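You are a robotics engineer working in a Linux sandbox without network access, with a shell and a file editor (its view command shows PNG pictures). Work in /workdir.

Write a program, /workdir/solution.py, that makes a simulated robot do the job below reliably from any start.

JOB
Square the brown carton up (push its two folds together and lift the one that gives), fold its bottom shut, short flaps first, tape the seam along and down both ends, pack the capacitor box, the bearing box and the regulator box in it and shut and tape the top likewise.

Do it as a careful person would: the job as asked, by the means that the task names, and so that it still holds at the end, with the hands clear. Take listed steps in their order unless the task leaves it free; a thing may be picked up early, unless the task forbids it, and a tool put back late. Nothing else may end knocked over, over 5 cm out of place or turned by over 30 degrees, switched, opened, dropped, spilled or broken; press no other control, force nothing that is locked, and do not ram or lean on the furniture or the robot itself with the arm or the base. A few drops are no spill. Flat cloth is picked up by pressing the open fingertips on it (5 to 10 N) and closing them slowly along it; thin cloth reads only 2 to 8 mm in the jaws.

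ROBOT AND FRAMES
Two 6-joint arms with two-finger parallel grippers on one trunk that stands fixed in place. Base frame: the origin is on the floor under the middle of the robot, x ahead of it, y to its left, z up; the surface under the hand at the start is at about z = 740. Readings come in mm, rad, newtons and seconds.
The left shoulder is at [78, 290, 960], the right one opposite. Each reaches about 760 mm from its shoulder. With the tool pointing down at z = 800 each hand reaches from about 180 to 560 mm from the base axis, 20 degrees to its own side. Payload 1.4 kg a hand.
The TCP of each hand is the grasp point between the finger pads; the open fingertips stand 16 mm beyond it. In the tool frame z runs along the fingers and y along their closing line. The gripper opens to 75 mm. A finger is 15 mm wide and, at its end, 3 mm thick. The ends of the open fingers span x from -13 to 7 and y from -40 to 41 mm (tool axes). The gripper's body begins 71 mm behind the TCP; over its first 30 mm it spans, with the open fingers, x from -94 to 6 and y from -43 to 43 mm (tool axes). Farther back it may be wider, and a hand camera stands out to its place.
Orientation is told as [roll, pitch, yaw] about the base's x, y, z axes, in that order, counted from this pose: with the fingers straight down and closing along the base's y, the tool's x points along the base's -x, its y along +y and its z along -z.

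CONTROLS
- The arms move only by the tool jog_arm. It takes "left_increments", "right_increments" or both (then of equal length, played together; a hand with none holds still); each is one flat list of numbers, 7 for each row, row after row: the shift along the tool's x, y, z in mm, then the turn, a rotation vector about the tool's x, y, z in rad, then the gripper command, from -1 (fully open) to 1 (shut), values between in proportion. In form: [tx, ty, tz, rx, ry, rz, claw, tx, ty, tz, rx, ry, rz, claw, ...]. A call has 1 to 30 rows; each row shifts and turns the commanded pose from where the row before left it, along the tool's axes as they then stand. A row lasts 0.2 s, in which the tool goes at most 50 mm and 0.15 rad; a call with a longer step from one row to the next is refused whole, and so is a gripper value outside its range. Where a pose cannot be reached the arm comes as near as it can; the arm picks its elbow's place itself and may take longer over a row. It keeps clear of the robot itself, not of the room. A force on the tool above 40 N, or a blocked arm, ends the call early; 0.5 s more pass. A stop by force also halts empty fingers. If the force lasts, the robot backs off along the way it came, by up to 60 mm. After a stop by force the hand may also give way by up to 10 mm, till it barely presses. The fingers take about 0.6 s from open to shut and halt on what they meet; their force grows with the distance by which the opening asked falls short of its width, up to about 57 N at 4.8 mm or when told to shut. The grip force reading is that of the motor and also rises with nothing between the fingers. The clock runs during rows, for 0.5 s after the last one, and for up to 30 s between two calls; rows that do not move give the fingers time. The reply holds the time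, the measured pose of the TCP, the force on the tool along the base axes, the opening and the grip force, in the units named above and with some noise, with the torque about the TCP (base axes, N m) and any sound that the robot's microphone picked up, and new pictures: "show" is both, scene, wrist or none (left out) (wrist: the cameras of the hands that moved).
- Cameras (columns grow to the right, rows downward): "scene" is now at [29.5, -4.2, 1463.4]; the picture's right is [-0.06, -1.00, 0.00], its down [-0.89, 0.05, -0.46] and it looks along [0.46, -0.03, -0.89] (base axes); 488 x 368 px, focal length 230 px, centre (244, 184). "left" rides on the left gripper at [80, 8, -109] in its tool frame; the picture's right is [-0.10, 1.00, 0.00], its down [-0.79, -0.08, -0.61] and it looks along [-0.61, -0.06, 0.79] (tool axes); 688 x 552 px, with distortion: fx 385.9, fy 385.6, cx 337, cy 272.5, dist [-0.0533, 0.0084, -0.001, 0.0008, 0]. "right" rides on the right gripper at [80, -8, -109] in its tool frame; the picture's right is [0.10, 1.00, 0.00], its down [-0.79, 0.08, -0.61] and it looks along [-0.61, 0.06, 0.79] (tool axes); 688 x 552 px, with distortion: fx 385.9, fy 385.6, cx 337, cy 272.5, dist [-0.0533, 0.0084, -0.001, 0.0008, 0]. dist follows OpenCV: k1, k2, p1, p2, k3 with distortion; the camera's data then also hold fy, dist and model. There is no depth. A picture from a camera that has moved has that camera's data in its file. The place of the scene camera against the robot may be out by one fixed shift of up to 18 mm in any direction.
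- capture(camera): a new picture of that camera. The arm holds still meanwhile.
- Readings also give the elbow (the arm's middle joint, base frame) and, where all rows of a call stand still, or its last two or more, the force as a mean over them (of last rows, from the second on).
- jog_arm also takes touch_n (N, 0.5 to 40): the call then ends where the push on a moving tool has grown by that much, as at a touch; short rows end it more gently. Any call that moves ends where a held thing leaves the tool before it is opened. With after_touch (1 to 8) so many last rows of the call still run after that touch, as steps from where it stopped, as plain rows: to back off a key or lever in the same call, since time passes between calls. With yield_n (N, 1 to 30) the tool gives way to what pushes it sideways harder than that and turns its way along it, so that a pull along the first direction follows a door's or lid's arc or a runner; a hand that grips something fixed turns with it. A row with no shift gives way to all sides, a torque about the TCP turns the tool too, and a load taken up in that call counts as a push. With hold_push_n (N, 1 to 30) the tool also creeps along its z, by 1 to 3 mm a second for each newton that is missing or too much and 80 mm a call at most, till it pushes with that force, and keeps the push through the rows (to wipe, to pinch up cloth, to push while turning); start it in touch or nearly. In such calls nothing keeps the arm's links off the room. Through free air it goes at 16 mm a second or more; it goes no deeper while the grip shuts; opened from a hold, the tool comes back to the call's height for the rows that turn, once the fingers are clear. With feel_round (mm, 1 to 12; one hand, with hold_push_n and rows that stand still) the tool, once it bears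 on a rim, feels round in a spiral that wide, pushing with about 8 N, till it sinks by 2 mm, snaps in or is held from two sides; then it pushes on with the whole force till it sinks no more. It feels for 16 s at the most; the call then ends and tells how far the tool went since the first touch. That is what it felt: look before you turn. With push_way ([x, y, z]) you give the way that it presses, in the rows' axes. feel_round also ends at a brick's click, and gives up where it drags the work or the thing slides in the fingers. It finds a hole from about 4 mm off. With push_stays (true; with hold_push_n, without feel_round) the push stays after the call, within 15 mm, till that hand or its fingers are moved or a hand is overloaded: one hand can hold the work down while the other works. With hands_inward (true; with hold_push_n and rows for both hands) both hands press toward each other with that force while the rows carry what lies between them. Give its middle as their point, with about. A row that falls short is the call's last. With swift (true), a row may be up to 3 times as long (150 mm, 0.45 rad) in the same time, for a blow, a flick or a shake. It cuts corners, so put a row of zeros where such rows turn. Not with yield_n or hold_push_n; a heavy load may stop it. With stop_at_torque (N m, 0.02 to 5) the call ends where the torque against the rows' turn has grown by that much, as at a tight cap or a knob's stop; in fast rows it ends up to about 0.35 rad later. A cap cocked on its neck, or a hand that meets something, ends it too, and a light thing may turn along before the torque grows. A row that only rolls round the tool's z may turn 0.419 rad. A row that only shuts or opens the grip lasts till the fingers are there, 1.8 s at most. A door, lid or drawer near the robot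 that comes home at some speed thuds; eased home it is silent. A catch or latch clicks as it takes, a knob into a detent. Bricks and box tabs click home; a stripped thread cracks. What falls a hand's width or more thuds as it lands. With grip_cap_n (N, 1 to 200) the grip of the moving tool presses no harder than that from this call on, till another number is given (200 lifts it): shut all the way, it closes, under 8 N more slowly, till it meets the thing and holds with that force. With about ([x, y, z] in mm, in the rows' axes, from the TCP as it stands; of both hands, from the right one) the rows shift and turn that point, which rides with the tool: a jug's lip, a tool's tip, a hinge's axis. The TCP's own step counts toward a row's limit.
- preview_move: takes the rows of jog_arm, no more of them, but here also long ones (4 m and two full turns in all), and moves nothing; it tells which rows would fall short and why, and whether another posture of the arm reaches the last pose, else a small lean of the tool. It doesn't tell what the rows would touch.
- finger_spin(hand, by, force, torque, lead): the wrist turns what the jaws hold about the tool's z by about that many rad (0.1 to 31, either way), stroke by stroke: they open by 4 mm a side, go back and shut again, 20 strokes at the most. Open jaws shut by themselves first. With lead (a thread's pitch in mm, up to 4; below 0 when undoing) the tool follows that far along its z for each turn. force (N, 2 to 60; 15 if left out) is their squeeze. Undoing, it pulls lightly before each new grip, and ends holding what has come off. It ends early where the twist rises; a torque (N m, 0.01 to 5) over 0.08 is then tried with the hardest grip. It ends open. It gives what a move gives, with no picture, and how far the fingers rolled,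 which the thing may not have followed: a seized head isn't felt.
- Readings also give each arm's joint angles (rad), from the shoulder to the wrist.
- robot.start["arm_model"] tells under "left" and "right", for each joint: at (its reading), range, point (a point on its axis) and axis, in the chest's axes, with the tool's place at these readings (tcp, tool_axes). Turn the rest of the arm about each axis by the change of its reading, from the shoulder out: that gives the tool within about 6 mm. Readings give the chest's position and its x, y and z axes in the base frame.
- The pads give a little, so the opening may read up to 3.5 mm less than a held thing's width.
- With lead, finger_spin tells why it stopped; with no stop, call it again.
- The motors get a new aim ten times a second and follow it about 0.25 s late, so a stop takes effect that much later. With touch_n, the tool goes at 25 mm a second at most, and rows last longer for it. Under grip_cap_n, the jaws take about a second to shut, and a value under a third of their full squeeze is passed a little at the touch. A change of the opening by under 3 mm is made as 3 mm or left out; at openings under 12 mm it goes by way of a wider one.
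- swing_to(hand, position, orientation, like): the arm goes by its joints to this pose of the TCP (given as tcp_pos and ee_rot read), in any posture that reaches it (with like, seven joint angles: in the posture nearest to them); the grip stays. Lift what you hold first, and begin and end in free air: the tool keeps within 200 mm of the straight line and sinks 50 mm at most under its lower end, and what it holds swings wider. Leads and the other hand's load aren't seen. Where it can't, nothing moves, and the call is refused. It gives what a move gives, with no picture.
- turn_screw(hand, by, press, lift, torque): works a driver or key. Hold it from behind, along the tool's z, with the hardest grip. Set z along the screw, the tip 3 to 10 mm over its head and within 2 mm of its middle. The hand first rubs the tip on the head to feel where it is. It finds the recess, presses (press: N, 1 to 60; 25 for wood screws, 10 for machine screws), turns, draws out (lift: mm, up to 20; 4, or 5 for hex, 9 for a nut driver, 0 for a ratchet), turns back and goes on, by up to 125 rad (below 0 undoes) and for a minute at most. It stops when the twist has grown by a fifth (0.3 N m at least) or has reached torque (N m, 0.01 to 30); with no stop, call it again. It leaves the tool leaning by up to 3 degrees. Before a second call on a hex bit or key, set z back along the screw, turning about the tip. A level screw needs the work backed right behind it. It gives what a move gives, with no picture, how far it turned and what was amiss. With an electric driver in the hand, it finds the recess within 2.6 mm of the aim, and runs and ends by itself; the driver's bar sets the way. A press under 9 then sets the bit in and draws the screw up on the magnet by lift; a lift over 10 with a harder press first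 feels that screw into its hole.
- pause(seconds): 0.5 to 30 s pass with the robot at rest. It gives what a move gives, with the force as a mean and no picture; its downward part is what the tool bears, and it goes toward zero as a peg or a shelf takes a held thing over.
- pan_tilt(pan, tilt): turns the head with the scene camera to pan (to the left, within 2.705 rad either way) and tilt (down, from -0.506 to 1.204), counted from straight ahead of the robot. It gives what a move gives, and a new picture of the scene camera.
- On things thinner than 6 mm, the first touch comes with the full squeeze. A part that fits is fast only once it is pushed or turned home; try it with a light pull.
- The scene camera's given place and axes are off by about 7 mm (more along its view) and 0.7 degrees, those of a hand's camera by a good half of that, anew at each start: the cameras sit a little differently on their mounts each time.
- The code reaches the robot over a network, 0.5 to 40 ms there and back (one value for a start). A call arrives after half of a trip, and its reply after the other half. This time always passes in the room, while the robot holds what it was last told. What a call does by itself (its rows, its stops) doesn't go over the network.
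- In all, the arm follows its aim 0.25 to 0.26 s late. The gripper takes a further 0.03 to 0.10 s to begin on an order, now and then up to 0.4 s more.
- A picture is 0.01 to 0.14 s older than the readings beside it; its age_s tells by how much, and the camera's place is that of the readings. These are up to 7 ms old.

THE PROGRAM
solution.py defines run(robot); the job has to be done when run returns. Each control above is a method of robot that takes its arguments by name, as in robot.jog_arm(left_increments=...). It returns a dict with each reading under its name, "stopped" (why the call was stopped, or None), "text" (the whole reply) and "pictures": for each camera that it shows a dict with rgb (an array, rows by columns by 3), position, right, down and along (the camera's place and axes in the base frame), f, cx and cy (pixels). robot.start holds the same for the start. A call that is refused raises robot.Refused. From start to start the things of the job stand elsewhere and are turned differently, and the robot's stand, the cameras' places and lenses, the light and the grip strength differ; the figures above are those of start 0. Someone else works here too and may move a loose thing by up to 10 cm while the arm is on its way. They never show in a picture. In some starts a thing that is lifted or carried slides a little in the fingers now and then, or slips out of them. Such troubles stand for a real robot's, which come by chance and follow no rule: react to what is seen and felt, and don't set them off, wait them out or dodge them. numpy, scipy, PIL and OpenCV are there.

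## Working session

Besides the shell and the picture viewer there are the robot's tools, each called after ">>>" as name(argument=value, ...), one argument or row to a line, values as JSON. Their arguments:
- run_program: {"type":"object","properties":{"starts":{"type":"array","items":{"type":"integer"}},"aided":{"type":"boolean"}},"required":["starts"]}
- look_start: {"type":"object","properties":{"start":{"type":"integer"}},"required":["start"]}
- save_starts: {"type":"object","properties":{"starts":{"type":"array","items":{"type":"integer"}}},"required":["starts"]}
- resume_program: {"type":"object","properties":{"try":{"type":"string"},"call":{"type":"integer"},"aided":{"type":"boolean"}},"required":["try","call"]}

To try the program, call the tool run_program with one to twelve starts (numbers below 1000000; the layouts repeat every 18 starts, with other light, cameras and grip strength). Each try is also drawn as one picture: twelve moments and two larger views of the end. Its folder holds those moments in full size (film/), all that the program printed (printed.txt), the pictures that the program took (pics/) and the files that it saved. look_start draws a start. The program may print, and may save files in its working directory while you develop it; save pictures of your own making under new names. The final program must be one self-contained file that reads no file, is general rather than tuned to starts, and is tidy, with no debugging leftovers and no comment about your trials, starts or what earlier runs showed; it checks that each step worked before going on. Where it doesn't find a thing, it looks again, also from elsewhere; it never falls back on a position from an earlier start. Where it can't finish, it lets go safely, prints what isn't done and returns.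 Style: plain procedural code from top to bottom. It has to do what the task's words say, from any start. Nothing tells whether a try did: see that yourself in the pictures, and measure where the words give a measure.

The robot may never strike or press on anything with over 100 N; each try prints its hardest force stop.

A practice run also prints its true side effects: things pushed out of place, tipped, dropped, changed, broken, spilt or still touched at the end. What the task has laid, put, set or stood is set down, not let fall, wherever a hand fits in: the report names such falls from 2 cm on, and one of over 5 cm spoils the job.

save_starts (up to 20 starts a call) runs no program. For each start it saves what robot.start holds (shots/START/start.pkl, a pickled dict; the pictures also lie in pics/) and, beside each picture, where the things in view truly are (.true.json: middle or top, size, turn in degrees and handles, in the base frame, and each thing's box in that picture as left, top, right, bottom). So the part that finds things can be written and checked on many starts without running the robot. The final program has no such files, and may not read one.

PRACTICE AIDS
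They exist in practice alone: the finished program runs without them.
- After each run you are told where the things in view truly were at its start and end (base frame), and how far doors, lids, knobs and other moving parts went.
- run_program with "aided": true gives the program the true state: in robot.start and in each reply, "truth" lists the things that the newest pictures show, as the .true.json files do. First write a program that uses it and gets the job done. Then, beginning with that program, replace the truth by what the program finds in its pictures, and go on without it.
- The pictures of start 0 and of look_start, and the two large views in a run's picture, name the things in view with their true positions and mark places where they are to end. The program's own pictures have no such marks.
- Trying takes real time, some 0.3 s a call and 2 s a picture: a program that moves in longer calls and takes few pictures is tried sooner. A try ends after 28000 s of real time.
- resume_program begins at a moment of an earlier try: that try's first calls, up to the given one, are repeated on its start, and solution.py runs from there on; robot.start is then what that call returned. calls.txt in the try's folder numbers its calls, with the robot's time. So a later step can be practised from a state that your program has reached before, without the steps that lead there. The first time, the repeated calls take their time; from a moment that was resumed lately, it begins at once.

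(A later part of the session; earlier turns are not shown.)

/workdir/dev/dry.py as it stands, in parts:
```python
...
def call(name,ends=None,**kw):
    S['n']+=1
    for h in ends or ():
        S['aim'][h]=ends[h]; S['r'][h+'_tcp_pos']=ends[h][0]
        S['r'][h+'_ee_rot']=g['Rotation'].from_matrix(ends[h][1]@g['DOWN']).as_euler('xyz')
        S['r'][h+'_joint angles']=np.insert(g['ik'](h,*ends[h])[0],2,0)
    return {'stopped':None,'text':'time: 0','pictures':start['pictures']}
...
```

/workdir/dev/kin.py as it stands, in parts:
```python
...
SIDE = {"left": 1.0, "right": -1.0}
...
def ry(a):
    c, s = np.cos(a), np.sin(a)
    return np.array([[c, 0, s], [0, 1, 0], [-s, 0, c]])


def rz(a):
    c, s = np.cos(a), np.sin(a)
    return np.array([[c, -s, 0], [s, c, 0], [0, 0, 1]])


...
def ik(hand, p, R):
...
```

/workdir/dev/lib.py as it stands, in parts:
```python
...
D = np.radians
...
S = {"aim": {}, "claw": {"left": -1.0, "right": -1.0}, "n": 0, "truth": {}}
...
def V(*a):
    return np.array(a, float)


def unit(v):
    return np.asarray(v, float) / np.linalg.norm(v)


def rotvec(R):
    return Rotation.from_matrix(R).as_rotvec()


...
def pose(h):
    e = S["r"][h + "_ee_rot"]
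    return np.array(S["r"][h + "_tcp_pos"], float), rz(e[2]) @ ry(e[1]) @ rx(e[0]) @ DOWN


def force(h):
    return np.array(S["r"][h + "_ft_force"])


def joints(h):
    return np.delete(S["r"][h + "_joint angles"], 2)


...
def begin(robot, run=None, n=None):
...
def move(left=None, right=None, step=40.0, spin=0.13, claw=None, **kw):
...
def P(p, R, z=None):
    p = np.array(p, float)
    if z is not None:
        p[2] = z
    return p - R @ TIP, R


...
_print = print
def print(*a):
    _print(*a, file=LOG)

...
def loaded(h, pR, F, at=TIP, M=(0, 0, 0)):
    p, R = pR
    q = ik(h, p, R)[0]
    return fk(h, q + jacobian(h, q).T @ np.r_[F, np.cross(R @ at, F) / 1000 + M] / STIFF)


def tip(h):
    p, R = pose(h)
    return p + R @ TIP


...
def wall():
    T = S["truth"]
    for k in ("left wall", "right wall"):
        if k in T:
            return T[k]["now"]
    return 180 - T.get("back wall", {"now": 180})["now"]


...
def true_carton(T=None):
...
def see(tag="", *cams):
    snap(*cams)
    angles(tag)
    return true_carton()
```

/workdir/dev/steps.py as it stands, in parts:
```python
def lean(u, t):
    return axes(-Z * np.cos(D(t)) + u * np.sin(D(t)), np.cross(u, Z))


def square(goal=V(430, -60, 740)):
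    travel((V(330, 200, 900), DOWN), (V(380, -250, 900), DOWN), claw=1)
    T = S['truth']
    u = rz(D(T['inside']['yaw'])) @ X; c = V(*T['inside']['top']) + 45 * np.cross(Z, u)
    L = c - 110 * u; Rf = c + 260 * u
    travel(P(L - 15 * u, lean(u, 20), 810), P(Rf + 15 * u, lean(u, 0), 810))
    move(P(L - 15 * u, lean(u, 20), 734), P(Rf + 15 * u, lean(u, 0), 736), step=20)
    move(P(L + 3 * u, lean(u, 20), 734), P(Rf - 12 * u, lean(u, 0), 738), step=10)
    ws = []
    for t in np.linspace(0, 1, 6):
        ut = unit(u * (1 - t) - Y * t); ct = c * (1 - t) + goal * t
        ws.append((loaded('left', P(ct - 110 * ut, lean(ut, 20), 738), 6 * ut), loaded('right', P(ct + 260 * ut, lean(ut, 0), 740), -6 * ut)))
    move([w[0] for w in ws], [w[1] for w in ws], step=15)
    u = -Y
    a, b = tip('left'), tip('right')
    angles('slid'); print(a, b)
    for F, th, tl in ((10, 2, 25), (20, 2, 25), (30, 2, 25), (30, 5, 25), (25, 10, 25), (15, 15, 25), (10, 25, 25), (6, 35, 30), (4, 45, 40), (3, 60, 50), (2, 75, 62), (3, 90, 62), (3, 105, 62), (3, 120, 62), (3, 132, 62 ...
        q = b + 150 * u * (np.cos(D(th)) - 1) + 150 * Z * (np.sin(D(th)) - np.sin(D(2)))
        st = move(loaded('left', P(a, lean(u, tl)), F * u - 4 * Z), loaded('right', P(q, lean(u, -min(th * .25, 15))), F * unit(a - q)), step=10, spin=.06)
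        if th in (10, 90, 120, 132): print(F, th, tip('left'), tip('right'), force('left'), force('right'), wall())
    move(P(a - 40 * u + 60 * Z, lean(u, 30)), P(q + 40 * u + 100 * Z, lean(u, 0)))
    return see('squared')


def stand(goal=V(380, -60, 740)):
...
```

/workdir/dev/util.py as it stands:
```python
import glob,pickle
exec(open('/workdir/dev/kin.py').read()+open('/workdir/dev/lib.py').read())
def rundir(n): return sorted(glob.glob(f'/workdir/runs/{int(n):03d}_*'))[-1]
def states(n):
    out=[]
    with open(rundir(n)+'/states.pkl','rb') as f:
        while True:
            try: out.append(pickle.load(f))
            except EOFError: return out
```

>>> run_program(
  starts=[17],
  aided=true,
)

```text
start 17: the program ran to its end; ended at 44 s after 27 calls; force stops 0; side effects: none; picture: runs/017_start17/film.png
truly, at the start (base frame, mm): brown carton middle [290.0, -25.0, 742.0], turned -90.0 degrees; capacitor box middle [392.0, 158.0, 758.0], turned -68.0 degrees; brown carton inside top [245.0, -25.0, 818.0], turned -90.0 degrees; bearing box middle [414.0, 297.0, 754.0], turned 44.0 degrees; regulator box middle [501.0, 176.0, 762.0], turned 169.0 degrees; brown carton left wall middle [290.0, 10.0, 748.0], turned to 2.0 degrees (shut 90.0, open 0.0); brown carton front bottom flap middle [201.0, -25.0, 742.0], turned to 0.0 degrees (shut 90.0, open 0.0); brown carton left bottom flap middle [205.0, 10.0, 748.0], turned to 0.0 degrees (shut 90.0, open 0.0); brown carton back wall middle [290.0, -175.0, 751.0], turned to 178.0 degrees (shut 90.0, open 0.0); brown carton back bottom flap middle [201.0, -175.0, 751.0], turned to 0.0 degrees (shut 90.0, open 0.0); brown carton left top flap middle [375.0, 10.0, 748.0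], turned to 0.0 degrees (shut 90.0, open 0.0); brown carton front top flap middle [379.0, -25.0, 742.0], turned to 0.0 degrees (shut 90.0, open 0.0); brown carton back top flap middle [379.0, -175.0, 751.0], turned to 0.0 degrees (shut 90.0, open 0.0); carton leaflet middle [669.0, -100.0, 873.0], turned -90.0 degrees; red tape gun middle [304.0, -466.0, 769.0], turned 10.0 degrees
truly, at the end (base frame, mm): brown carton middle [423.0, -75.0, 742.0], turned -91.0 degrees; capacitor box middle [390.0, 159.0, 758.0], turned -69.0 degrees; brown carton inside top [378.0, -75.0, 818.0], turned -91.0 degrees; bearing box middle [414.0, 297.0, 754.0], turned 44.0 degrees; regulator box middle [505.0, 181.0, 762.0], turned 170.0 degrees; brown carton left wall middle [423.0, -40.0, 748.0], turned to 2.0 degrees (shut 90.0, open 0.0); brown carton left bottom flap middle [338.0, -39.0, 748.0], turned to 0.0 degrees (shut 90.0, open 0.0); brown carton left top flap middle [508.0, -41.0, 748.0], turned to 0.0 degrees (shut 90.0, open 0.0); brown carton front bottom flap middle [334.0, -74.0, 742.0], turned to 0.0 degrees (shut 90.0, open 0.0); brown carton front top flap middle [512.0, -76.0, 742.0], turned to 0.0 degrees (shut 90.0, open 0.0); brown carton back wall middle [421.0, -225.0, 751.0], turned to 178.0 degrees (shut 90.0, open 0.0); brown carton back top flap middle [510.0, -226.0, 751.0], turned to 0.0 degrees (shut 90.0, open 0.0); brown carton back bottom flap middle [332.0, -224.0, 751.0], turned to 0.0 degrees (shut 90.0, open 0.0); red tape gun middle [304.0, -466.0, 769.0], turned 10.0 degrees; carton leaflet middle [669.0, -100.0, 873.0], turned -90.0 degrees
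truly, parts that move: brown carton left wall turns from 90 (shut) to 0 (open) degrees: 2 at the start, 2 to 2 on the way, 2 at the end; brown carton front bottom flap turns from 90 (shut) to 0 (open) degrees: 0 at the start, 0 to 0 on the way, 0 at the end; brown carton left bottom flap turns from 90 (shut) to 0 (open) degrees: 0 at the start, 0 to 0 on the way, 0 at the end; brown carton back wall turns from 90 (shut) to 0 (open) degrees: 178 at the start, 178 to 178 on the way, 178 at the end; brown carton back bottom flap turns from 90 (shut) to 0 (open) degrees: 0 at the start, 0 to 0 on the way, 0 at the end; brown carton left top flap turns from 90 (shut) to 0 (open) degrees: 0 at the start, 0 to 0 on the way, 0 at the end; brown carton front top flap turns from 90 (shut) to 0 (open) degrees: 0 at the start, 0 to 0 on the way, 0 at the end; brown carton back top flap turns from 90 (shut) to 0 (open) degrees: 0 at the start, 0 to 0 on the way, 0 at the end
```

```bash
cd /workdir && cat runs/017*/log.txt; cat runs/017*/printed.txt | head
```

```text
6 slid w=2  [ 424. -129.  747.] u [ 0.02 -1.    0.  ] v [1.   0.02 0.  ]
[424.05  46.42 741.44] [ 430.76 -314.76  741.7 ]
  ## 9 ['stopped in row 6 (right hand): the arm was blocked; the commanded pose is now the measured one']
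  ## 10 ['stopped in row 16 (right hand): the arm was blocked; the commanded pose is now the measured one']
25 10 [419.34 -65.56 803.83] [ 413.23 -179.46  787.86] [-2.5  1.3  0.1] [ 3.7  0.1 -0.9] 2.0
3 90 [425.29  25.21 758.52] [ 432.88 -152.11  894.78] [-4.5  0.  11.5] [ 1.4  0.1 -0.2] 2.0
3 120 [425.83  25.11 758.52] [434.55 -77.54 883.37] [-4.3  0.1 10.6] [-1.6 -1.1  0.4] 2.0
3 132 [426.26  25.31 758.32] [435.37 -51.57 866.76] [-3.4 -1.  10. ] [-2.4 -2.   0.9] 2.0
0 90 [427.63  25.93 757.5 ] [ 436.47 -161.15  892.35] [-2.  -0.5 11.7] [3.6 0.9 0.4] 2.0
27 squared w=2  [ 422. -150.  746.] u [-0.01 -1.    0.  ] v [ 1.   -0.01  0.  ]
Traceback (most recent call last):
  File "solution.py", line 279, in run
    f(robot)
    ~^^^^^^^
  File "solution.py", line 390, in run
    square(); stand()
              ~~~~~^^
  File "solution.py", line 379, in stand
    travel(PARK['left'], (g - 70 * v + 60 * Z, R), claw=-1)
    ~~~~~~^^^^^^^^^^^^^^^^^^^^^^^^^^^^^^^^^^^^^^^^^^^^^^^^^
  File "solution.py", line 230, in travel
    w = [S["aim"][h]] + joint_path(h, S["aim"][h], g, 12)
                        ~~~~~~~~~~^^^^^^^^^^^^^^^^^^^^^^^
  File "solution.py", line 222, in joint_path
    raise RuntimeError(f"reach {h} {b[0]} {qb} {m}")
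RuntimeError: reach right [ 251.35 -223.47  810.8 ] [ 1.32  1.03  3.09 -1.7   2.79 -0.76] -0.16536957672470742
```

View /workdir/runs/017_start17/film.png

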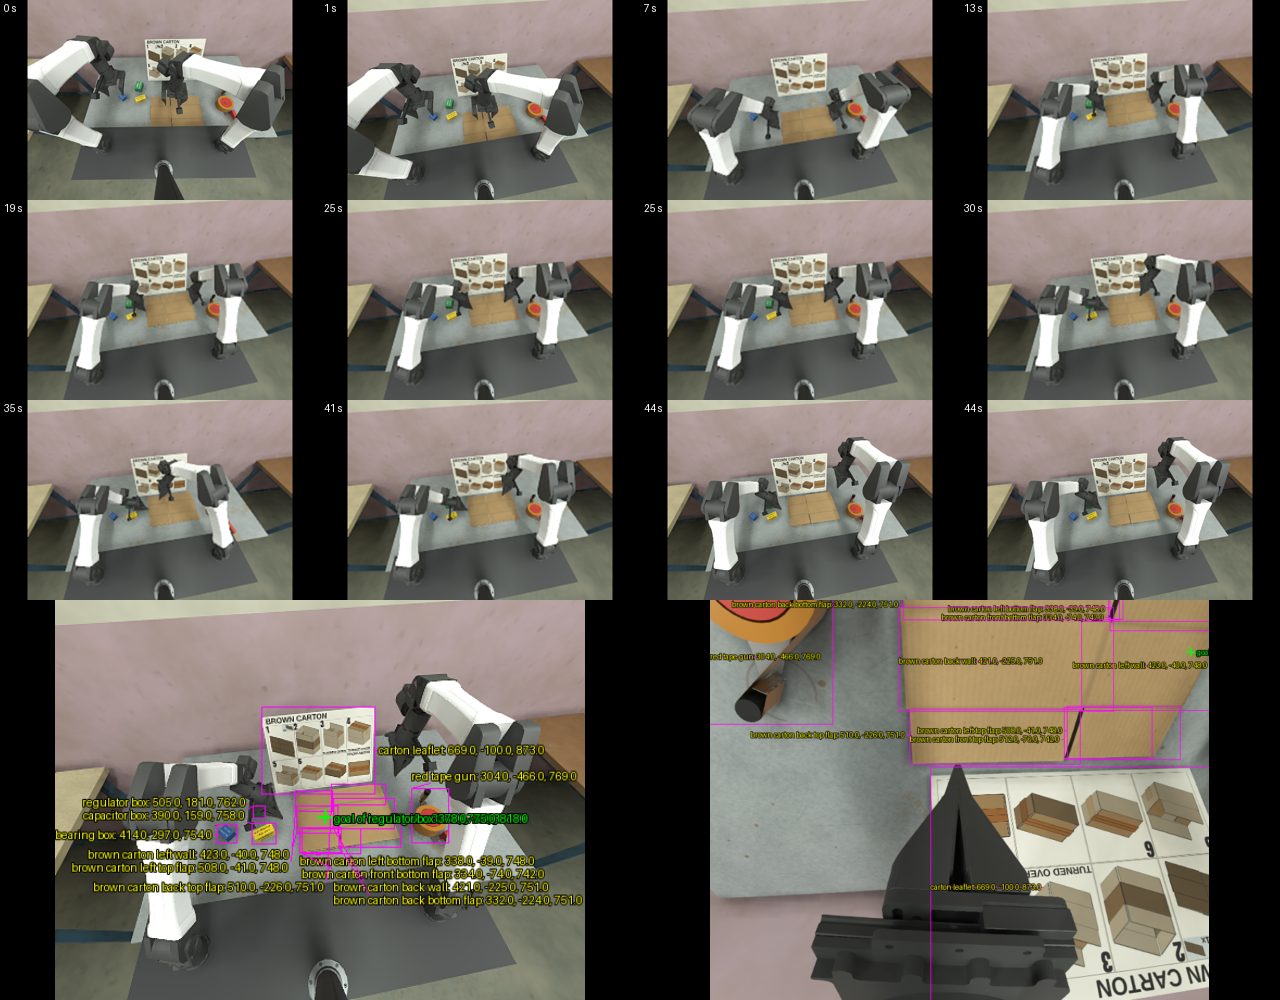

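```bash
cd /workdir/dev && cat > e8.py <<'E'
def run(robot):
    begin(robot,'017_start17',6)
    u=-Y
    a, b = tip('left'), tip('right')
    def go(F,th,tl,tr,**k):
        q = b + 150 * u * (np.cos(D(th)) - 1) + 150 * Z * (np.sin(D(th)) - np.sin(D(2)))
        st = move(loaded('left', P(a, lean(u, tl)), F * u - 4 * Z), loaded('right', P(q, lean(u, tr)), F * unit(a - q)), step=10, spin=.04)
        print(S['n'],F,th,tl,tr,tip('left'),tip('right'),force('left'),force('right'),wall(),S['truth']['back wall']['pivot'])
        return wall()>5
    go(8,2,25,0)
    for F in (8,10,12,14,16,18,20):
        if go(F,14,25,0): return
    for tr in range(2,30,2):
        if go(14,14,25,tr): return
    for tl in range(24,0,-2):
        if go(14,14,tl,0): return
E
./mk steps.py e8.py
```

```text
dry end 40
```

>>> resume_program(
  try="017_start17",
  call=6,
  aided=true,
)

```text
start 17: the program ran to its end; ended at 17 s after 7 calls; force stops 0; side effects: spares is still touched; spares back is still touched; picture: runs/018_start17/film.png
truly, at the start (base frame, mm): brown carton middle [290.0, -25.0, 742.0], turned -90.0 degrees; capacitor box middle [392.0, 158.0, 758.0], turned -68.0 degrees; brown carton inside top [245.0, -25.0, 818.0], turned -90.0 degrees; bearing box middle [414.0, 297.0, 754.0], turned 44.0 degrees; regulator box middle [501.0, 176.0, 762.0], turned 169.0 degrees; brown carton left wall middle [290.0, 10.0, 748.0], turned to 2.0 degrees (shut 90.0, open 0.0); brown carton front bottom flap middle [201.0, -25.0, 742.0], turned to 0.0 degrees (shut 90.0, open 0.0); brown carton left bottom flap middle [205.0, 10.0, 748.0], turned to 0.0 degrees (shut 90.0, open 0.0); brown carton back wall middle [290.0, -175.0, 751.0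], turned to 178.0 degrees (shut 90.0, open 0.0); brown carton back bottom flap middle [201.0, -175.0, 751.0], turned to 0.0 degrees (shut 90.0, open 0.0); brown carton left top flap middle [375.0, 10.0, 748.0], turned to 0.0 degrees (shut 90.0, open 0.0); brown carton front top flap middle [379.0, -25.0, 742.0], turned to 0.0 degrees (shut 90.0, open 0.0); brown carton back top flap middle [379.0, -175.0, 751.0], turned to 0.0 degrees (shut 90.0, open 0.0); carton leaflet middle [669.0, -100.0, 873.0], turned -90.0 degrees; red tape gun middle [304.0, -466.0, 769.0], turned 10.0 degrees
truly, at the end (base frame, mm): brown carton middle [423.0, -53.0, 742.0], turned -89.0 degrees; capacitor box middle [392.0, 158.0, 758.0], turned -68.0 degrees; brown carton inside top [379.0, -54.0, 819.0], turned -89.0 degrees; bearing box middle [414.0, 297.0, 754.0], turned 44.0 degrees; regulator box middle [501.0, 176.0, 762.0], turned 169.0 degrees; brown carton right wall middle [425.0, -237.0, 759.0], turned to 12.8 degrees (shut 90.0, open 0.0); brown carton left wall middle [423.0, -16.0, 762.0], turned to 12.8 degrees (shut 90.0, open 0.0); brown carton back wall middle [425.0, -200.0, 779.0], turned to 167.2 degrees (shut 90.0, open 0.0); brown carton left top flap middle [508.0, -15.0, 762.0], turned to -0.0 degrees (shut 90.0, open 0.0); brown carton right bottom flap middle [340.0, -238.0, 759.0], turned to -0.0 degrees (shut 90.0, open 0.0); brown carton left bottom flap middle [338.0, -17.0, 762.0], turned to 0.0 degrees (shut 90.0, open 0.0); brown carton back top flap middle [514.0, -199.0, 779.0], turned to -0.0 degrees (shut 90.0, open 0.0); brown carton front top flap middle [512.0, -53.0, 742.0], turned to 0.0 degrees (shut 90.0, open 0.0); brown carton back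 bottom flap middle [336.0, -200.0, 779.0], turned to 0.0 degrees (shut 90.0, open 0.0); brown carton front bottom flap middle [335.0, -54.0, 742.0], turned to 0.0 degrees (shut 90.0, open 0.0); red tape gun middle [304.0, -466.0, 769.0], turned 10.0 degrees
truly, parts that move: brown carton left wall turns from 90 (shut) to 0 (open) degrees: 2 at the start, 2 to 12.8 on the way, 12.8 at the end; brown carton front bottom flap turns from 90 (shut) to 0 (open) degrees: 0 at the start, 0 to 0 on the way, 0 at the end; brown carton left bottom flap turns from 90 (shut) to 0 (open) degrees: 0 at the start, 0 to 0 on the way, 0 at the end; brown carton back wall turns from 90 (shut) to 0 (open) degrees: 178 at the start, 167.2 to 178 on the way, 167.2 at the end; brown carton back bottom flap turns from 90 (shut) to 0 (open) degrees: 0 at the start, 0 to 0 on the way, 0 at the end; brown carton left top flap turns from 90 (shut) to 0 (open) degrees: 0 at the start, 0 to 0 on the way, -0 at the end; brown carton front top flap turns from 90 (shut) to 0 (open) degrees: 0 at the start, 0 to 0 on the way, 0 at the end; brown carton back top flap turns from 90 (shut) to 0 (open) degrees: 0 at the start, 0 to 0 on the way, -0 at the end
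```

```bash
cd /workdir && cat > l <<'E'
#!/bin/bash
d=$(ls -d /workdir/runs/${1:-}* | tail -1); echo $d; cat $d/log.txt
E
chmod +x l; ./l
```

```text
/workdir/runs/018_start17
7 8 2 25 0 [426.11  45.02 741.36] [ 430.88 -313.13  742.6 ] [3.7 6.7 4.1] [-1.9 -9.1  0.4] 2.0 [429.0, -313.0, 751.0]
8 8 14 25 0 [426.01  45.15 741.25] [ 428.31 -311.83  766.1 ] [2.4 5.6 4. ] [-2.7 -7.8 -0.1] 2.0 [426.0, -312.0, 775.0]
9 10 14 25 0 [426.13  44.59 741.38] [ 429.29 -311.01  767.  ] [2.1 9.1 5.4] [  1.9 -11.1  -0.4] 2.0 [427.0, -312.0, 776.0]
10 12 14 25 0 [426.03  44.16 741.39] [ 428.99 -310.08  768.  ] [-1.8 10.9  2.9] [  3.3 -12.6  -1.1] 2.0 [427.0, -312.0, 777.0]
11 14 14 25 0 [426.12  43.31 741.51] [ 428.54 -309.65  768.1 ] [-2.6 14.6  2.8] [ -0.2 -15.6   0.4] 2.0 [426.0, -312.0, 777.0]
12 16 14 25 0 [426.58  42.68 741.63] [ 429.15 -308.91  768.2 ] [-0.6 14.7  4. ] [  4.5 -16.3   0.4] 2.0 [426.0, -312.0, 777.0]
13 18 14 25 0 [426.8   42.45 741.84] [ 428.   -306.62  768.31] [-0.6 15.9  4.1] [  0.2 -14.9   0.6] 12.1 [426.0, -310.0, 777.0]
```

```bash
cd /workdir/dev && python3 - <<'E'
s=open('e8.py').read()
s=s[:s.index("    go(8,2,25,0)")]+'''    go(8,2,25,0)
    go(10,14,25,0)
    for tr in range(3,37,3):
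        if go(10,14,25,tr): break
    else:
        for tl in range(24,0,-3):
            if go(10,14,tl,0): break
        else: return
    for F, th, tl in ( (8, 25, 25), (6, 35, 30), (4, 45, 40), (3, 60, 50), (2, 75, 62), (3, 90, 62), (3, 105, 62), (3, 120, 62), (3, 132, 62), (0, 110, 62), (0, 90, 62), (0, 70, 55), (0, 50, 40)):
        go(F,th,tl,-min(th*.25,15))
    move(P(a - 40 * u + 60 * Z, lean(u, 30)), P(tip('right') + 40 * u + 100 * Z, lean(u, 0)))
    see('squared')
'''
open('e8.py','w').write(s)
E
./mk steps.py e8.py
```

```text
dry end 28
```

>>> resume_program(
  try="017_start17",
  call=6,
  aided=true,
)

```text
start 17: the program ran to its end; ended at 34 s after 22 calls; force stops 0; side effects: spares back is still touched; spares left is still touched; picture: runs/019_start17/film.png
truly, at the start (base frame, mm): brown carton middle [290.0, -25.0, 742.0], turned -90.0 degrees; capacitor box middle [392.0, 158.0, 758.0], turned -68.0 degrees; brown carton inside top [245.0, -25.0, 818.0], turned -90.0 degrees; bearing box middle [414.0, 297.0, 754.0], turned 44.0 degrees; regulator box middle [501.0, 176.0, 762.0], turned 169.0 degrees; brown carton left wall middle [290.0, 10.0, 748.0], turned to 2.0 degrees (shut 90.0, open 0.0); brown carton front bottom flap middle [201.0, -25.0, 742.0], turned to 0.0 degrees (shut 90.0, open 0.0); brown carton left bottom flap middle [205.0, 10.0, 748.0], turned to 0.0 degrees (shut 90.0, open 0.0); brown carton back wall middle [290.0, -175.0, 751.0], turned to 178.0 degrees (shut 90.0, open 0.0); brown carton back bottom flap middle [201.0, -175.0, 751.0], turned to 0.0 degrees (shut 90.0, open 0.0); brown carton left top flap middle [375.0, 10.0, 748.0], turned to 0.0 degrees (shut 90.0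, open 0.0); brown carton front top flap middle [379.0, -25.0, 742.0], turned to 0.0 degrees (shut 90.0, open 0.0); brown carton back top flap middle [379.0, -175.0, 751.0], turned to 0.0 degrees (shut 90.0, open 0.0); carton leaflet middle [669.0, -100.0, 873.0], turned -90.0 degrees; red tape gun middle [304.0, -466.0, 769.0], turned 10.0 degrees
truly, at the end (base frame, mm): brown carton middle [423.0, -53.0, 750.0], turned -90.0 degrees; capacitor box middle [392.0, 158.0, 758.0], turned -68.0 degrees; brown carton inside top [379.0, -48.0, 826.0], turned -90.0 degrees; bearing box middle [414.0, 297.0, 754.0], turned 44.0 degrees; regulator box middle [501.0, 176.0, 762.0], turned 169.0 degrees; brown carton left wall middle [423.0, -18.0, 754.0], turned to 2.1 degrees (shut 90.0, open 0.0); brown carton right wall middle [424.0, -238.0, 765.0], turned to 2.1 degrees (shut 90.0, open 0.0); brown carton left top flap middle [508.0, -17.0, 754.0], turned to 0.0 degrees (shut 90.0, open 0.0); brown carton back wall middle [424.0, -202.0, 769.0], turned to 178.0 degrees (shut 90.0, open 0.0); brown carton left bottom flap middle [338.0, -18.0, 754.0], turned to 0.0 degrees (shut 90.0, open 0.0); brown carton right bottom flap middle [339.0, -237.0, 765.0], turned to -0.0 degrees (shut 90.0, open 0.0); brown carton back top flap middle [512.0, -202.0, 769.0], turned to 0.0 degrees (shut 90.0, open 0.0); brown carton front bottom flap middle [335.0, -53.0, 750.0], turned to 0.0 degrees (shut 90.0, open 0.0); brown carton back bottom flap middle [335.0, -202.0, 769.0], turned to 0.0 degrees (shut 90.0, open 0.0); red tape gun middle [304.0, -466.0, 769.0], turned 10.0 degrees; carton leaflet middle [669.0, -100.0, 873.0], turned -90.0 degrees
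truly, parts that move: brown carton left wall turns from 90 (shut) to 0 (open) degrees: 2 at the start, 2 to 2.1 on the way, 2.1 at the end; brown carton front bottom flap turns from 90 (shut) to 0 (open) degrees: 0 at the start, 0 to 0 on the way, 0 at the end; brown carton left bottom flap turns from 90 (shut) to 0 (open) degrees: 0 at the start, 0 to 0 on the way, 0 at the end; brown carton back wall turns from 90 (shut) to 0 (open) degrees: 178 at the start, 178 to 178 on the way, 178 at the end; brown carton back bottom flap turns from 90 (shut) to 0 (open) degrees: 0 at the start, 0 to 0 on the way, 0 at the end; brown carton left top flap turns from 90 (shut) to 0 (open) degrees: 0 at the start, 0 to 0 on the way, 0 at the end; brown carton front top flap turns from 90 (shut) to 0 (open) degrees: 0 at the start, 0 to 0 on the way, 0 at the end; brown carton back top flap turns from 90 (shut) to 0 (open) degrees: 0 at the start, 0 to 0 on the way, 0 at the end
```

```bash
cd /workdir && ./l
```

```text
/workdir/runs/019_start17
7 8 2 25 0 [426.11  45.02 741.36] [ 430.88 -313.13  742.6 ] [3.7 6.7 4.1] [-1.9 -9.1  0.4] 2.0 [429.0, -313.0, 751.0]
8 10 14 25 0 [425.92  44.69 741.38] [ 428.55 -310.76  765.2 ] [-1.6  9.4  2.8] [  0.2 -10.8   0.2] 2.0 [427.0, -312.0, 774.0]
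9 10 14 25 3 [425.9   44.69 741.38] [ 429.26 -311.64  766.31] [-0.8  8.5  3.3] [  0.8 -10.7  -1.3] 2.0 [427.0, -312.0, 775.0]
10 10 14 25 6 [425.9   44.69 741.38] [ 428.75 -312.12  767.16] [-1.2  9.6  2.7] [ -1.  -11.4  -1. ] 2.0 [426.0, -312.0, 775.0]
11 10 14 25 9 [425.9   44.69 741.38] [ 429.3  -312.98  768.26] [-1.7  8.4  3.1] [  0.2 -11.8  -0.2] 2.0 [426.0, -312.0, 776.0]
12 10 14 25 12 [425.9   44.69 741.38] [ 428.61 -313.29  769.92] [-1.1  8.8  3.2] [  0.1 -10.7   0.8] 2.0 [425.0, -312.0, 777.0]
13 10 14 25 15 [425.9   44.79 741.38] [ 430.08 -313.27  773.4 ] [-2.1  9.3  3.5] [ -2.3 -11.6   1.2] 2.0 [426.0, -311.0, 780.0]
14 10 14 25 18 [425.9   44.79 741.38] [ 430.8  -314.    774.54] [-0.3  9.3  3. ] [ -4.5 -11.9   2.6] 2.0 [427.0, -311.0, 781.0]
15 10 14 25 21 [425.9   44.79 741.38] [ 431.1  -314.45  773.83] [-1.1 10.4  3.8] [ -3.3 -11.5   2.3] 2.0 [427.0, -311.0, 780.0]
16 10 14 25 24 [425.9   44.79 741.38] [ 431.8  -315.02  774.89] [-1.5  9.4  3.1] [ -0.1 -11.7   0.9] 2.0 [428.0, -311.0, 780.0]
17 10 14 25 27 [425.9   44.79 741.38] [ 430.81 -315.39  774.36] [-0.3  9.   2.9] [ -1.7 -11.9   2.1] 2.0 [427.0, -311.0, 779.0]
18 10 14 25 30 [425.9   44.79 741.38] [ 430.61 -315.82  774.65] [-1.8  9.7  3.1] [ -3.2 -13.2   1.1] 2.0 [426.0, -312.0, 778.0]
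19 10 14 25 33 [425.9   44.79 741.38] [ 430.72 -316.21  775.18] [-1.1  9.7  3.4] [ -4.6 -14.    1.9] 2.0 [426.0, -312.0, 778.0]
20 10 14 25 36 [425.9   44.79 741.38] [ 430.74 -316.59  775.72] [-0.8  8.7  2.9] [ -2.8 -12.5   1.1] 2.0 [426.0, -312.0, 778.0]
21 10 14 24 0 [425.9   44.52 741.56] [ 426.1  -311.22  767.4 ] [-1.2 11.3  3.8] [  1.6 -10.1   0.9] 2.0 [424.0, -312.0, 775.0]
22 10 14 21 0 [425.9   44.6  741.51] [ 426.2  -311.32  767.4 ] [-2.2 10.2  3.5] [  1.9 -10.6  -0.1] 2.0 [424.0, -312.0, 775.0]
23 10 14 18 0 [425.98  44.67 741.58] [ 426.2  -311.32  767.4 ] [-2.7 11.6  2.6] [ 1.8 -9.3 -0.1] 2.0 [424.0, -312.0, 775.0]
24 10 14 15 0 [426.3   44.11 741.72] [ 426.2  -311.32  767.4 ] [-3.1 11.   2.8] [  2.1 -10.    0. ] 2.0 [424.0, -312.0, 775.0]
25 10 14 12 0 [426.21  44.25 741.62] [ 426.2  -311.32  767.4 ] [-2.9 11.4  3.6] [  2.6 -10.5  -0.4] 2.0 [424.0, -312.0, 775.0]
26 10 14 9 0 [426.4   44.29 741.47] [ 426.2  -311.32  767.4 ] [-3.8 12.3  3.9] [ 2.5 -9.6 -0.1] 2.0 [424.0, -312.0, 775.0]
27 10 14 6 0 [426.72  44.24 741.93] [ 426.2  -311.32  767.4 ] [ 2.2 10.   5.5] [ 1.1 -9.6 -0.8] 2.0 [424.0, -312.0, 775.0]
28 10 14 3 0 [426.37  44.22 741.84] [ 426.2  -311.32  767.4 ] [-5.7 14.   3.3] [  1.7 -10.   -1.1] 2.1 [424.0, -312.0, 775.0]
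```

```bash
cd /workdir/dev && cat > e9.py <<'E'
def run(robot):
    begin(robot,'017_start17',6)
    u=-Y
    def ori(t,roll,pitch=0):
        return ry(-D(pitch))@lean(u,t)@rz(D(roll))
    for tl,rl,tr,rr,cl in ((25,0,0,0,1),(25,0,-10,0,1),(25,0,15,0,1),(25,0,30,0,1),(15,0,0,0,1),(35,0,0,0,1),(0,0,0,0,1),(35,0,25,0,1),(25,40,0,0,1),(25,-40,0,0,1),(25,0,0,40,1),(25,0,0,-40,1),(25,0,0,0,1)):
        RL,RR=ori(tl,rl),ori(-tr,rr)
        a, b = tip('left'), tip('right')
        move(P(a-15*u,RL,745),P(b+15*u,RR,745),step=20)
        c,C,th=true_carton(); a=c-185*u; b=c+185*u
        move(P(a-12*u,RL,734),P(b+12*u,RR,736),step=20)
        move(P(a+5*u,RL,734),P(b-10*u,RR,737),step=10)
        a, b = tip('left'), tip('right')
        def go(F,th):
            q = b + 150 * u * (np.cos(D(th)) - 1) + 150 * Z * (np.sin(D(th)) - np.sin(D(2)))
            return move(loaded('left', P(a, RL), F * u - 4 * Z), loaded('right', P(q, RR), F * unit(a - q)), step=10, spin=.04)
        go(8,2)
        for F in range(10,25,2):
            st=go(F,6)
            if st or wall()>2.8: break
        print(S['n'],(tl,rl,tr,rr),'F',F,tip('left'),tip('right'),force('left'),force('right'),wall(),S['truth']['back wall']['pivot'])
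        go(5,2)
        print('   ',wall())
E
./mk steps.py e9.py
```

```text
dry end 175
```

>>> resume_program(
  try="017_start17",
  call=6,
  aided=true,
)

```text
start 17: the program ran to its end; ended at 140 s after 114 calls; force stops 0; side effects: pk bearings is still touched; pk regulator is still touched; picture: runs/020_start17/film.png
truly, at the start (base frame, mm): brown carton middle [290.0, -25.0, 742.0], turned -90.0 degrees; capacitor box middle [392.0, 158.0, 758.0], turned -68.0 degrees; brown carton inside top [245.0, -25.0, 818.0], turned -90.0 degrees; bearing box middle [414.0, 297.0, 754.0], turned 44.0 degrees; regulator box middle [501.0, 176.0, 762.0], turned 169.0 degrees; brown carton left wall middle [290.0, 10.0, 748.0], turned to 2.0 degrees (shut 90.0, open 0.0); brown carton front bottom flap middle [201.0, -25.0, 742.0], turned to 0.0 degrees (shut 90.0, open 0.0); brown carton left bottom flap middle [205.0, 10.0, 748.0], turned to 0.0 degrees (shut 90.0, open 0.0); brown carton back wall middle [290.0, -175.0, 751.0], turned to 178.0 degrees (shut 90.0, open 0.0); brown carton back bottom flap middle [201.0, -175.0, 751.0], turned to 0.0 degrees (shut 90.0, open 0.0); brown carton left top flap middle [375.0, 10.0, 748.0], turned to 0.0 degrees (shut 90.0, open 0.0); brown carton front top flap middle [379.0, -25.0, 742.0], turned to 0.0 degrees (shut 90.0, open 0.0); brown carton back top flap middle [379.0, -175.0, 751.0], turned to 0.0 degrees (shut 90.0, open 0.0); carton leaflet middle [669.0, -100.0, 873.0], turned -90.0 degrees; red tape gun middle [304.0, -466.0, 769.0], turned 10.0 degrees
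truly, at the end (base frame, mm): brown carton middle [396.0, 340.0, 742.0], turned -88.0 degrees; capacitor box middle [327.0, 465.0, 758.0], turned 5.0 degrees; brown carton inside top [351.0, 339.0, 818.0], turned -88.0 degrees; bearing box middle [413.0, 503.0, 754.0], turned 3.0 degrees; regulator box middle [521.0, 511.0, 762.0], turned 126.0 degrees; brown carton left wall middle [394.0, 375.0, 748.0], turned to 2.0 degrees (shut 90.0, open 0.0); brown carton left top flap middle [479.0, 378.0, 748.0], turned to 0.1 degrees (shut 90.0, open 0.0); brown carton right wall middle [402.0, 155.0, 744.0], turned to 2.0 degrees (shut 90.0, open 0.0); brown carton left bottom flap middle [309.0, 372.0, 748.0], turned to 0.1 degrees (shut 90.0, open 0.0); brown carton right bottom flap middle [317.0, 152.0, 744.0], turned to 0.0 degrees (shut 90.0, open 0.0); brown carton back wall middle [401.0, 190.0, 751.0], turned to 178.0 degrees (shut 90.0, open 0.0); brown carton front bottom flap middle [307.0, 337.0, 742.0], turned to 0.0 degrees (shut 90.0, open 0.0); brown carton back bottom flap middle [312.0, 187.0, 751.0], turned to 0.2 degrees (shut 90.0, open 0.0); brown carton back top flap middle [489.0, 193.0, 751.0], turned to 0.2 degrees (shut 90.0, open 0.0); carton leaflet middle [669.0, -100.0, 873.0], turned -90.0 degrees
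truly, parts that move: brown carton left wall turns from 90 (shut) to 0 (open) degrees: 2 at the start, 2 to 4.3 on the way, 2 at the end; brown carton front bottom flap turns from 90 (shut) to 0 (open) degrees: 0 at the start, 0 to 0 on the way, 0 at the end; brown carton left bottom flap turns from 90 (shut) to 0 (open) degrees: 0 at the start, 0 to 0.1 on the way, 0.1 at the end; brown carton back wall turns from 90 (shut) to 0 (open) degrees: 178 at the start, 175.7 to 178 on the way, 178 at the end; brown carton back bottom flap turns from 90 (shut) to 0 (open) degrees: 0 at the start, 0 to 0.2 on the way, 0.2 at the end; brown carton left top flap turns from 90 (shut) to 0 (open) degrees: 0 at the start, 0 to 0.1 on the way, 0.1 at the end; brown carton front top flap turns from 90 (shut) to 0 (open) degrees: 0 at the start, 0 to 0 on the way, 0 at the end; brown carton back top flap turns from 90 (shut) to 0 (open) degrees: 0 at the start, 0 to 0.2 on the way, 0.2 at the end
```

```bash
cd /workdir && ./l
```

```text
/workdir/runs/020_start17
17 (25, 0, 0, 0) F 22 [427.84  50.98 741.82] [ 424.82 -299.29  745.51] [-2.5 19.8  3.9] [ -0.2 -19.9   0. ] 3.9 [423.0, -303.0, 754.0]
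    3.6
28 (25, 0, -10, 0) F 20 [427.25  59.61 741.76] [ 425.24 -294.24  745.99] [ 0.1 19.4  2.9] [  0.2 -17.9  -0.3] 4.1 [422.0, -295.0, 754.0]
    3.4
41 (25, 0, 15, 0) F 24 [429.54  65.14 742.1 ] [ 422.97 -281.96  747.29] [ 3.6 20.7  0.5] [ -0.7 -20.3  -0.6] 2.0 [421.0, -289.0, 755.0]
    2.0
54 (25, 0, 30, 0) F 24 [427.83  74.74 741.29] [ 422.15 -272.7   751.11] [-3.1 19.8  4.1] [  0.1 -18.4  -0.4] 2.0 [416.0, -280.0, 758.0]
    2.0
65 (15, 0, 0, 0) F 20 [428.97  80.68 741.35] [ 422.   -271.67  745.92] [-1.2 17.3  4.8] [  2.7 -16.8  -0.6] 4.3 [417.0, -275.0, 755.0]
    3.7
78 (35, 0, 0, 0) F 24 [416.03   6.82 782.77] [ 419.65 -160.76  765.66] [-1.6  0.2  0.3] [ 0.  -0.7 -0.8] 2.0 [420.0, -211.0, 749.0]
    2.0
91 (0, 0, 0, 0) F 24 [440.44  16.82 773.12] [428.46 -77.34 773.09] [ 1.6 -0.3  0.3] [-1.2 -0.9 -0.1] 2.0 [419.0, -142.0, 749.0]
    2.0
104 (35, 0, 25, 0) F 24 [414.99 149.57 775.51] [417.67 -32.54 792.06] [ 1.8  0.6 -0.6] [ 2.5 -0.6 -0.5] 2.0 [416.0, -35.0, 800.0]
    2.0
117 (25, 40, 0, 0) F 24 [391.56 214.6  773.5 ] [422.77 115.01 799.36] [1.2 0.9 0.5] [-2.1 -2.2  0.1] 2.0 [399.0, 50.0, 749.0]
    2.0
Traceback (most recent call last):
  File "solution.py", line 279, in run
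    f(robot)
    ~^^^^^^^
  File "solution.py", line 398, in run
    move(P(a+5*u,RL,734),P(b-10*u,RR,737),step=10)
    ~~~~^^^^^^^^^^^^^^^^^^^^^^^^^^^^^^^^^^^^^^^^^^
  File "solution.py", line 182, in move
    raise RuntimeError(f"reach {h} {m[0]} {ik(h, *m)}")
RuntimeError: reach right [397.59  74.93 753.  ] (array([0.78, 1.48, 0.3 , 1.37, 1.57, 0.78]), np.float64(0.0020219889734755725))
```

```bash
cd /workdir/dev && python3 - <<'E'
exec(open('util.py').read())
for n,name,s,_ in states(17)[5:12]:
    S.update(s)
    _print(n,tip('left'),tip('right'),force('left'),force('right'),s['r']['stopped'],s['truth']['back wall']['pivot'], joints('right'))
E
grep -l blocked ../runs/*/log.txt ../runs/*/printed.txt; grep -h blocked ../runs/*/log.txt | head -20; grep "^ *9\b\|^ *10\b" ../runs/017*/calls.txt | cut -c1-900
```

```text
6 [424.05  46.42 741.44] [ 430.76 -314.76  741.7 ] [-3.9  7.5  1.6] [-3.7 -4.5 -0.2] None [429.0, -313.0, 751.0] [-0.04  0.79  1.64  0.7   1.55 -0.05]
7 [426.11  44.82 741.36] [ 430.53 -312.47  742.41] [2.6 9.  4.1] [ -2.6 -10.5  -0.2] None [428.0, -313.0, 751.0] [-0.04  0.8   1.63  0.71  1.54 -0.04]
8 [426.69  41.46 742.54] [ 430.83 -308.91  743.21] [-1.5 18.6  1.3] [ -0.2 -19.7  -0.3] None [428.0, -313.0, 752.0] [-0.04  0.8   1.63  0.72  1.53 -0.04]
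9 [427.2   46.59 742.4 ] [ 431.31 -318.87  744.1 ] [0.2 1.3 1.5] [0.1 0.5 0.2] stopped in row 6 (right hand): the arm was blocked; the commanded pose is now the measured one [428.0, -315.0, 749.0] [-0.03  0.8   1.62  0.72  1.59 -0.07]
10 [427.46  47.47 742.61] [ 425.39 -317.81  752.21] [0.4 2.3 2. ] [ 1.  -0.6 -0.5] stopped in row 16 (right hand): the arm was blocked; the commanded pose is now the measured one [421.0, -313.0, 749.0] [-0.03  0.78  1.62  0.77  1.58 -0.07]
11 [419.34 -65.56 803.83] [ 413.23 -179.46  787.86] [-2.5  1.3  0.1] [ 3.7  0.1 -0.9] None [420.0, -337.0, 749.0] [0.06 0.77 1.62 0.8  1.01 0.08]
12 [427.45 -31.31 776.92] [ 418.1  -219.53  782.59] [0.3 0.4 1. ] [ 0.8  1.9 -1.4] None [420.0, -337.0, 749.0] [0.01 0.75 1.61 0.83 1.15 0.04]
../runs/017_start17/log.txt
../runs/005_start17/printed.txt
  ## 9 ['stopped in row 6 (right hand): the arm was blocked; the commanded pose is now the measured one']
  ## 10 ['stopped in row 16 (right hand): the arm was blocked; the commanded pose is now the measured one']
9 15.1 s jog_arm
10 19.0 s jog_arm
```

```bash
cd /workdir/dev && python3 - <<'E'
exec(open('util.py').read())
for k in range(4,21):
    try: st=states(k)
    except Exception as e: continue
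    best=[]
    for n,name,s,_ in st:
        S.update(s)
        for h in SIDE:
            p,R=pose(h); a,A=s['aim'][h]
            best.append((np.linalg.norm(p-a),np.linalg.norm(rotvec(R.T@A)),n,h,force(h),ik(h,a,A)[0]-joints(h)))
    b=max(best,key=lambda b:b[0]); c=max(best,key=lambda b:b[1])
    _print(k,'%.0f %.2f'%b[:2],*b[2:],'| %.0f %.2f'%c[:2],*c[2:])
st=states(17); S.update(st[5][2]); b=tip('right'); u=-Y
exec(open('steps.py').read())
for F in (20,24,26,28,30):
    a,A=loaded('right',P(b,lean(u,0)),-F*u); p,R=P(b,lean(u,0)); _print(F,np.linalg.norm(p-a),np.linalg.norm(rotvec(R.T@A)))
E
```

```text
4 544 2.66 49 right [-2.4  3.2 -1.8] [ 1.11 -0.39  1.13 -0.62 -0.67 -1.45] | 227 2.66 26 right [-1.2  2.  -1.1] [ 0.24  0.72 -0.02 -0.25 -0.72 -2.41]
5 462 0.88 1 right [-1.4  1.7 -2.3] [ 1.67  0.09 -0.02 -0.08 -0.    0.8 ] | 240 1.00 3 right [ 0.8 -1.3  1.1] [-0.56 -0.08 -0.47  0.36  0.48  0.36]
6 129 0.53 32 right [ -1.8 -25.7  -1.3] [ 0.07 -0.04 -0.06 -0.22 -0.43  0.13] | 128 0.53 30 right [ -2.  -27.5   1.4] [ 0.07 -0.02 -0.06 -0.24 -0.43  0.13]
7 109 0.44 13 left [ 0.9 21.4  0.2] [ 0.06 -0.02 -0.06 -0.24 -0.32  0.1 ] | 109 0.44 11 left [ 0.4 21.3 -0.6] [ 0.06 -0.02 -0.06 -0.24 -0.32  0.1 ]
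8 114 0.48 12 left [-1.7 25.7  1. ] [ 0.07 -0.02 -0.06 -0.25 -0.37  0.11] | 111 0.50 60 right [ -1.5 -25.5  -0.4] [ 0.07 -0.02 -0.03 -0.12 -0.47  0.13]
9 118 0.50 9 left [-0.5 27.2  2.1] [ 0.08 -0.02 -0.06 -0.26 -0.38  0.11] | 108 0.50 9 right [ -1.2 -27.2   1.4] [ 0.08 -0.01 -0.01 -0.07 -0.49  0.13]
10 50 0.23 28 left [-7.9  3.9 24.4] [ 0.01  0.08 -0.    0.02  0.2   0.04] | 48 0.24 34 left [-6.3  4.  22.3] [ 0.01  0.08 -0.    0.05  0.19  0.04]
11 48 0.24 36 left [-6.3  4.  22.3] [ 0.01  0.08 -0.    0.05  0.19  0.04] | 48 0.25 37 left [-5.5  3.2 21. ] [0.01 0.08 0.   0.05 0.19 0.04]
12 48 0.25 37 left [-4.7  3.6 21.1] [0.01 0.08 0.   0.05 0.19 0.04] | 48 0.25 43 left [-4.3  2.6 20.3] [0.01 0.08 0.   0.06 0.19 0.04]
13 5 0.01 53 left [-0.2 -0.8 -0.9] [-0.01 -0.01 -0.01  0.   -0.   -0.01] | 4 0.02 54 right [ 1.3 -2.  -1.3] [ 0.    0.    0.02 -0.05 -0.01  0.03]
14 5 0.01 53 left [-0.2 -0.8 -0.9] [-0.01 -0.01 -0.01  0.   -0.   -0.01] | 3 0.02 54 right [ 0.5 -0.5 -0.8] [ 0.01  0.01  0.03 -0.1  -0.01  0.08]
15 42 0.12 67 right [-3.2 -5.9 14.7] [ 0.02  0.06  0.02 -0.11  0.1   0.06] | 42 0.12 67 right [-3.2 -5.9 14.7] [ 0.02  0.06  0.02 -0.11  0.1   0.06]
16 4 0.02 2 right [0.9 0.3 1.6] [-0.    0.01 -0.    0.   -0.01 -0.  ] | 3 0.02 2 left [ 0.  -0.7  1.2] [-0.    0.01  0.    0.01 -0.   -0.  ]
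17 93 0.34 8 right [ -0.2 -19.7  -0.3] [ 0.09  0.01  0.01  0.03 -0.34  0.09] | 93 0.34 8 right [ -0.2 -19.7  -0.3] [ 0.09  0.01  0.01  0.03 -0.34  0.09]
18 85 0.30 13 right [  0.2 -14.9   0.6] [ 0.08 -0.    0.01  0.01 -0.3   0.09] | 85 0.30 13 right [  0.2 -14.9   0.6] [ 0.08 -0.    0.01  0.01 -0.3   0.09]
19 56 0.18 28 left [-5.7 14.   3.3] [ 0.05  0.01 -0.02 -0.13 -0.13  0.05] | 50 0.20 22 right [  1.9 -10.6  -0.1] [ 0.04 -0.01  0.    0.01 -0.2   0.04]
20 101 0.37 17 right [ -0.2 -19.9   0. ] [ 0.09 -0.01 -0.    0.01 -0.38  0.1 ] | 99 0.38 41 right [ -0.7 -20.3  -0.6] [ 0.09 -0.    0.01  0.06 -0.37  0.09]
20 98.06335951066949 0.36510830020880636
24 117.19608675171837 0.4381119030230979
26 126.67029583027312 0.474611094145648
28 136.0766585146645 0.5111084715159423
30 145.4104286108975 0.547603979564857
```

```bash
cd /workdir/dev
python3 - <<'E'
s=open('steps.py').read()
s=s.replace("((10, 2, 25), (20, 2, 25), (30, 2, 25), (30, 5, 25), (25, 10, 25), (15, 15, 25), (10, 25, 25),","((8, 2, 20), (12, 14, 20), (25, 14, 20), (15, 18, 20), (10, 25, 25),")
s=s.replace("lean(u, -min(th * .25, 15))","lean(u, -min(max(th - 20, 0) * .25, 15))").replace("(10, 90, 120, 132)","(18, 90, 120, 132)")
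open('steps.py','w').write(s)
E
cat > e7.py <<'E'
def run(robot):
    begin(robot)
    call('pan_tilt',pan=-0.15,tilt=1.0)
    square(V(430,-120,740)); stand()
E
./mk steps.py e7.py
```

```text
dry end 38
```

>>> run_program(
  starts=[17],
  aided=true,
)

```text
start 17: the program ran to its end; ended at 48 s after 32 calls; force stops 0; side effects: spares back bottom is still touched; picture: runs/021_start17/film.png
truly, at the start (base frame, mm): brown carton middle [290.0, -25.0, 742.0], turned -90.0 degrees; capacitor box middle [392.0, 158.0, 758.0], turned -68.0 degrees; brown carton inside top [245.0, -25.0, 818.0], turned -90.0 degrees; bearing box middle [414.0, 297.0, 754.0], turned 44.0 degrees; regulator box middle [501.0, 176.0, 762.0], turned 169.0 degrees; brown carton left wall middle [290.0, 10.0, 748.0], turned to 2.0 degrees (shut 90.0, open 0.0); brown carton front bottom flap middle [201.0, -25.0, 742.0], turned to 0.0 degrees (shut 90.0, open 0.0); brown carton left bottom flap middle [205.0, 10.0, 748.0], turned to 0.0 degrees (shut 90.0, open 0.0); brown carton back wall middle [290.0, -175.0, 751.0], turned to 178.0 degrees (shut 90.0, open 0.0); brown carton back bottom flap middle [201.0, -175.0, 751.0], turned to 0.0 degrees (shut 90.0, open 0.0); brown carton left top flap middle [375.0, 10.0, 748.0], turned to 0.0 degrees (shut 90.0, open 0.0); brown carton front top flap middle [379.0, -25.0, 742.0], turned to 0.0 degrees (shut 90.0, open 0.0); brown carton back top flap middle [379.0, -175.0, 751.0], turned to 0.0 degrees (shut 90.0, open 0.0); carton leaflet middle [669.0, -100.0, 873.0], turned -90.0 degrees; red tape gun middle [304.0, -466.0, 769.0], turned 10.0 degrees
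truly, at the end (base frame, mm): brown carton middle [361.0, 1.0, 851.0], turned -98.0 degrees; capacitor box middle [392.0, 158.0, 758.0], turned -68.0 degrees; brown carton inside top [407.0, -6.0, 926.0], turned -98.0 degrees; bearing box middle [414.0, 297.0, 754.0], turned 44.0 degrees; regulator box middle [501.0, 176.0, 762.0], turned 169.0 degrees; brown carton back bottom flap middle [416.0, -98.0, 987.0], turned to -1.1 degrees (shut 90.0, open 0.0); brown carton right bottom flap middle [352.0, -156.0, 954.0], turned to -0.0 degrees (shut 90.0, open 0.0); brown carton back wall middle [456.0, -104.0, 908.0], turned to 126.9 degrees (shut 90.0, open 0.0); brown carton right wall middle [391.0, -162.0, 879.0], turned to 53.1 degrees (shut 90.0, open 0.0); brown carton front bottom flap middle [320.0, 7.0, 930.0], turned to 0.1 degrees (shut 90.0, open 0.0); brown carton left bottom flap middle [387.0, 64.0, 955.0], turned to -0.0 degrees (shut 90.0, open 0.0); brown carton back top flap middle [497.0, -110.0, 830.0], turned to -0.0 degrees (shut 90.0, open 0.0); brown carton left wall middle [426.0, 58.0, 880.0], turned to 53.1 degrees (shut 90.0, open 0.0); brown carton right top flap middle [430.0, -168.0, 804.0], turned to -0.0 degrees (shut 90.0, open 0.0); brown carton front top flap middle [403.0, -6.0, 773.0], turned to 3.6 degrees (shut 90.0, open 0.0); brown carton left top flap middle [465.0, 53.0, 805.0], turned to -0.5 degrees (shut 90.0, open 0.0)
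truly, parts that move: brown carton left wall turns from 90 (shut) to 0 (open) degrees: 2 at the start, 2 to 135 on the way, 53.1 at the end; brown carton front bottom flap turns from 90 (shut) to 0 (open) degrees: 0 at the start, 0 to 0.1 on the way, 0.1 at the end; brown carton left bottom flap turns from 90 (shut) to 0 (open) degrees: 0 at the start, 0 to 0 on the way, -0 at the end; brown carton back wall turns from 90 (shut) to 0 (open) degrees: 178 at the start, 45 to 178 on the way, 126.9 at the end; brown carton back bottom flap turns from 90 (shut) to 0 (open) degrees: 0 at the start, -10.4 to 0.1 on the way, -1.1 at the end; brown carton left top flap turns from 90 (shut) to 0 (open) degrees: 0 at the start, -0.5 to 0 on the way, -0.5 at the end; brown carton front top flap turns from 90 (shut) to 0 (open) degrees: 0 at the start, 0 to 4.5 on the way, 3.6 at the end; brown carton back top flap turns from 90 (shut) to 0 (open) degrees: 0 at the start, 0 to 0 on the way, -0 at the end
```

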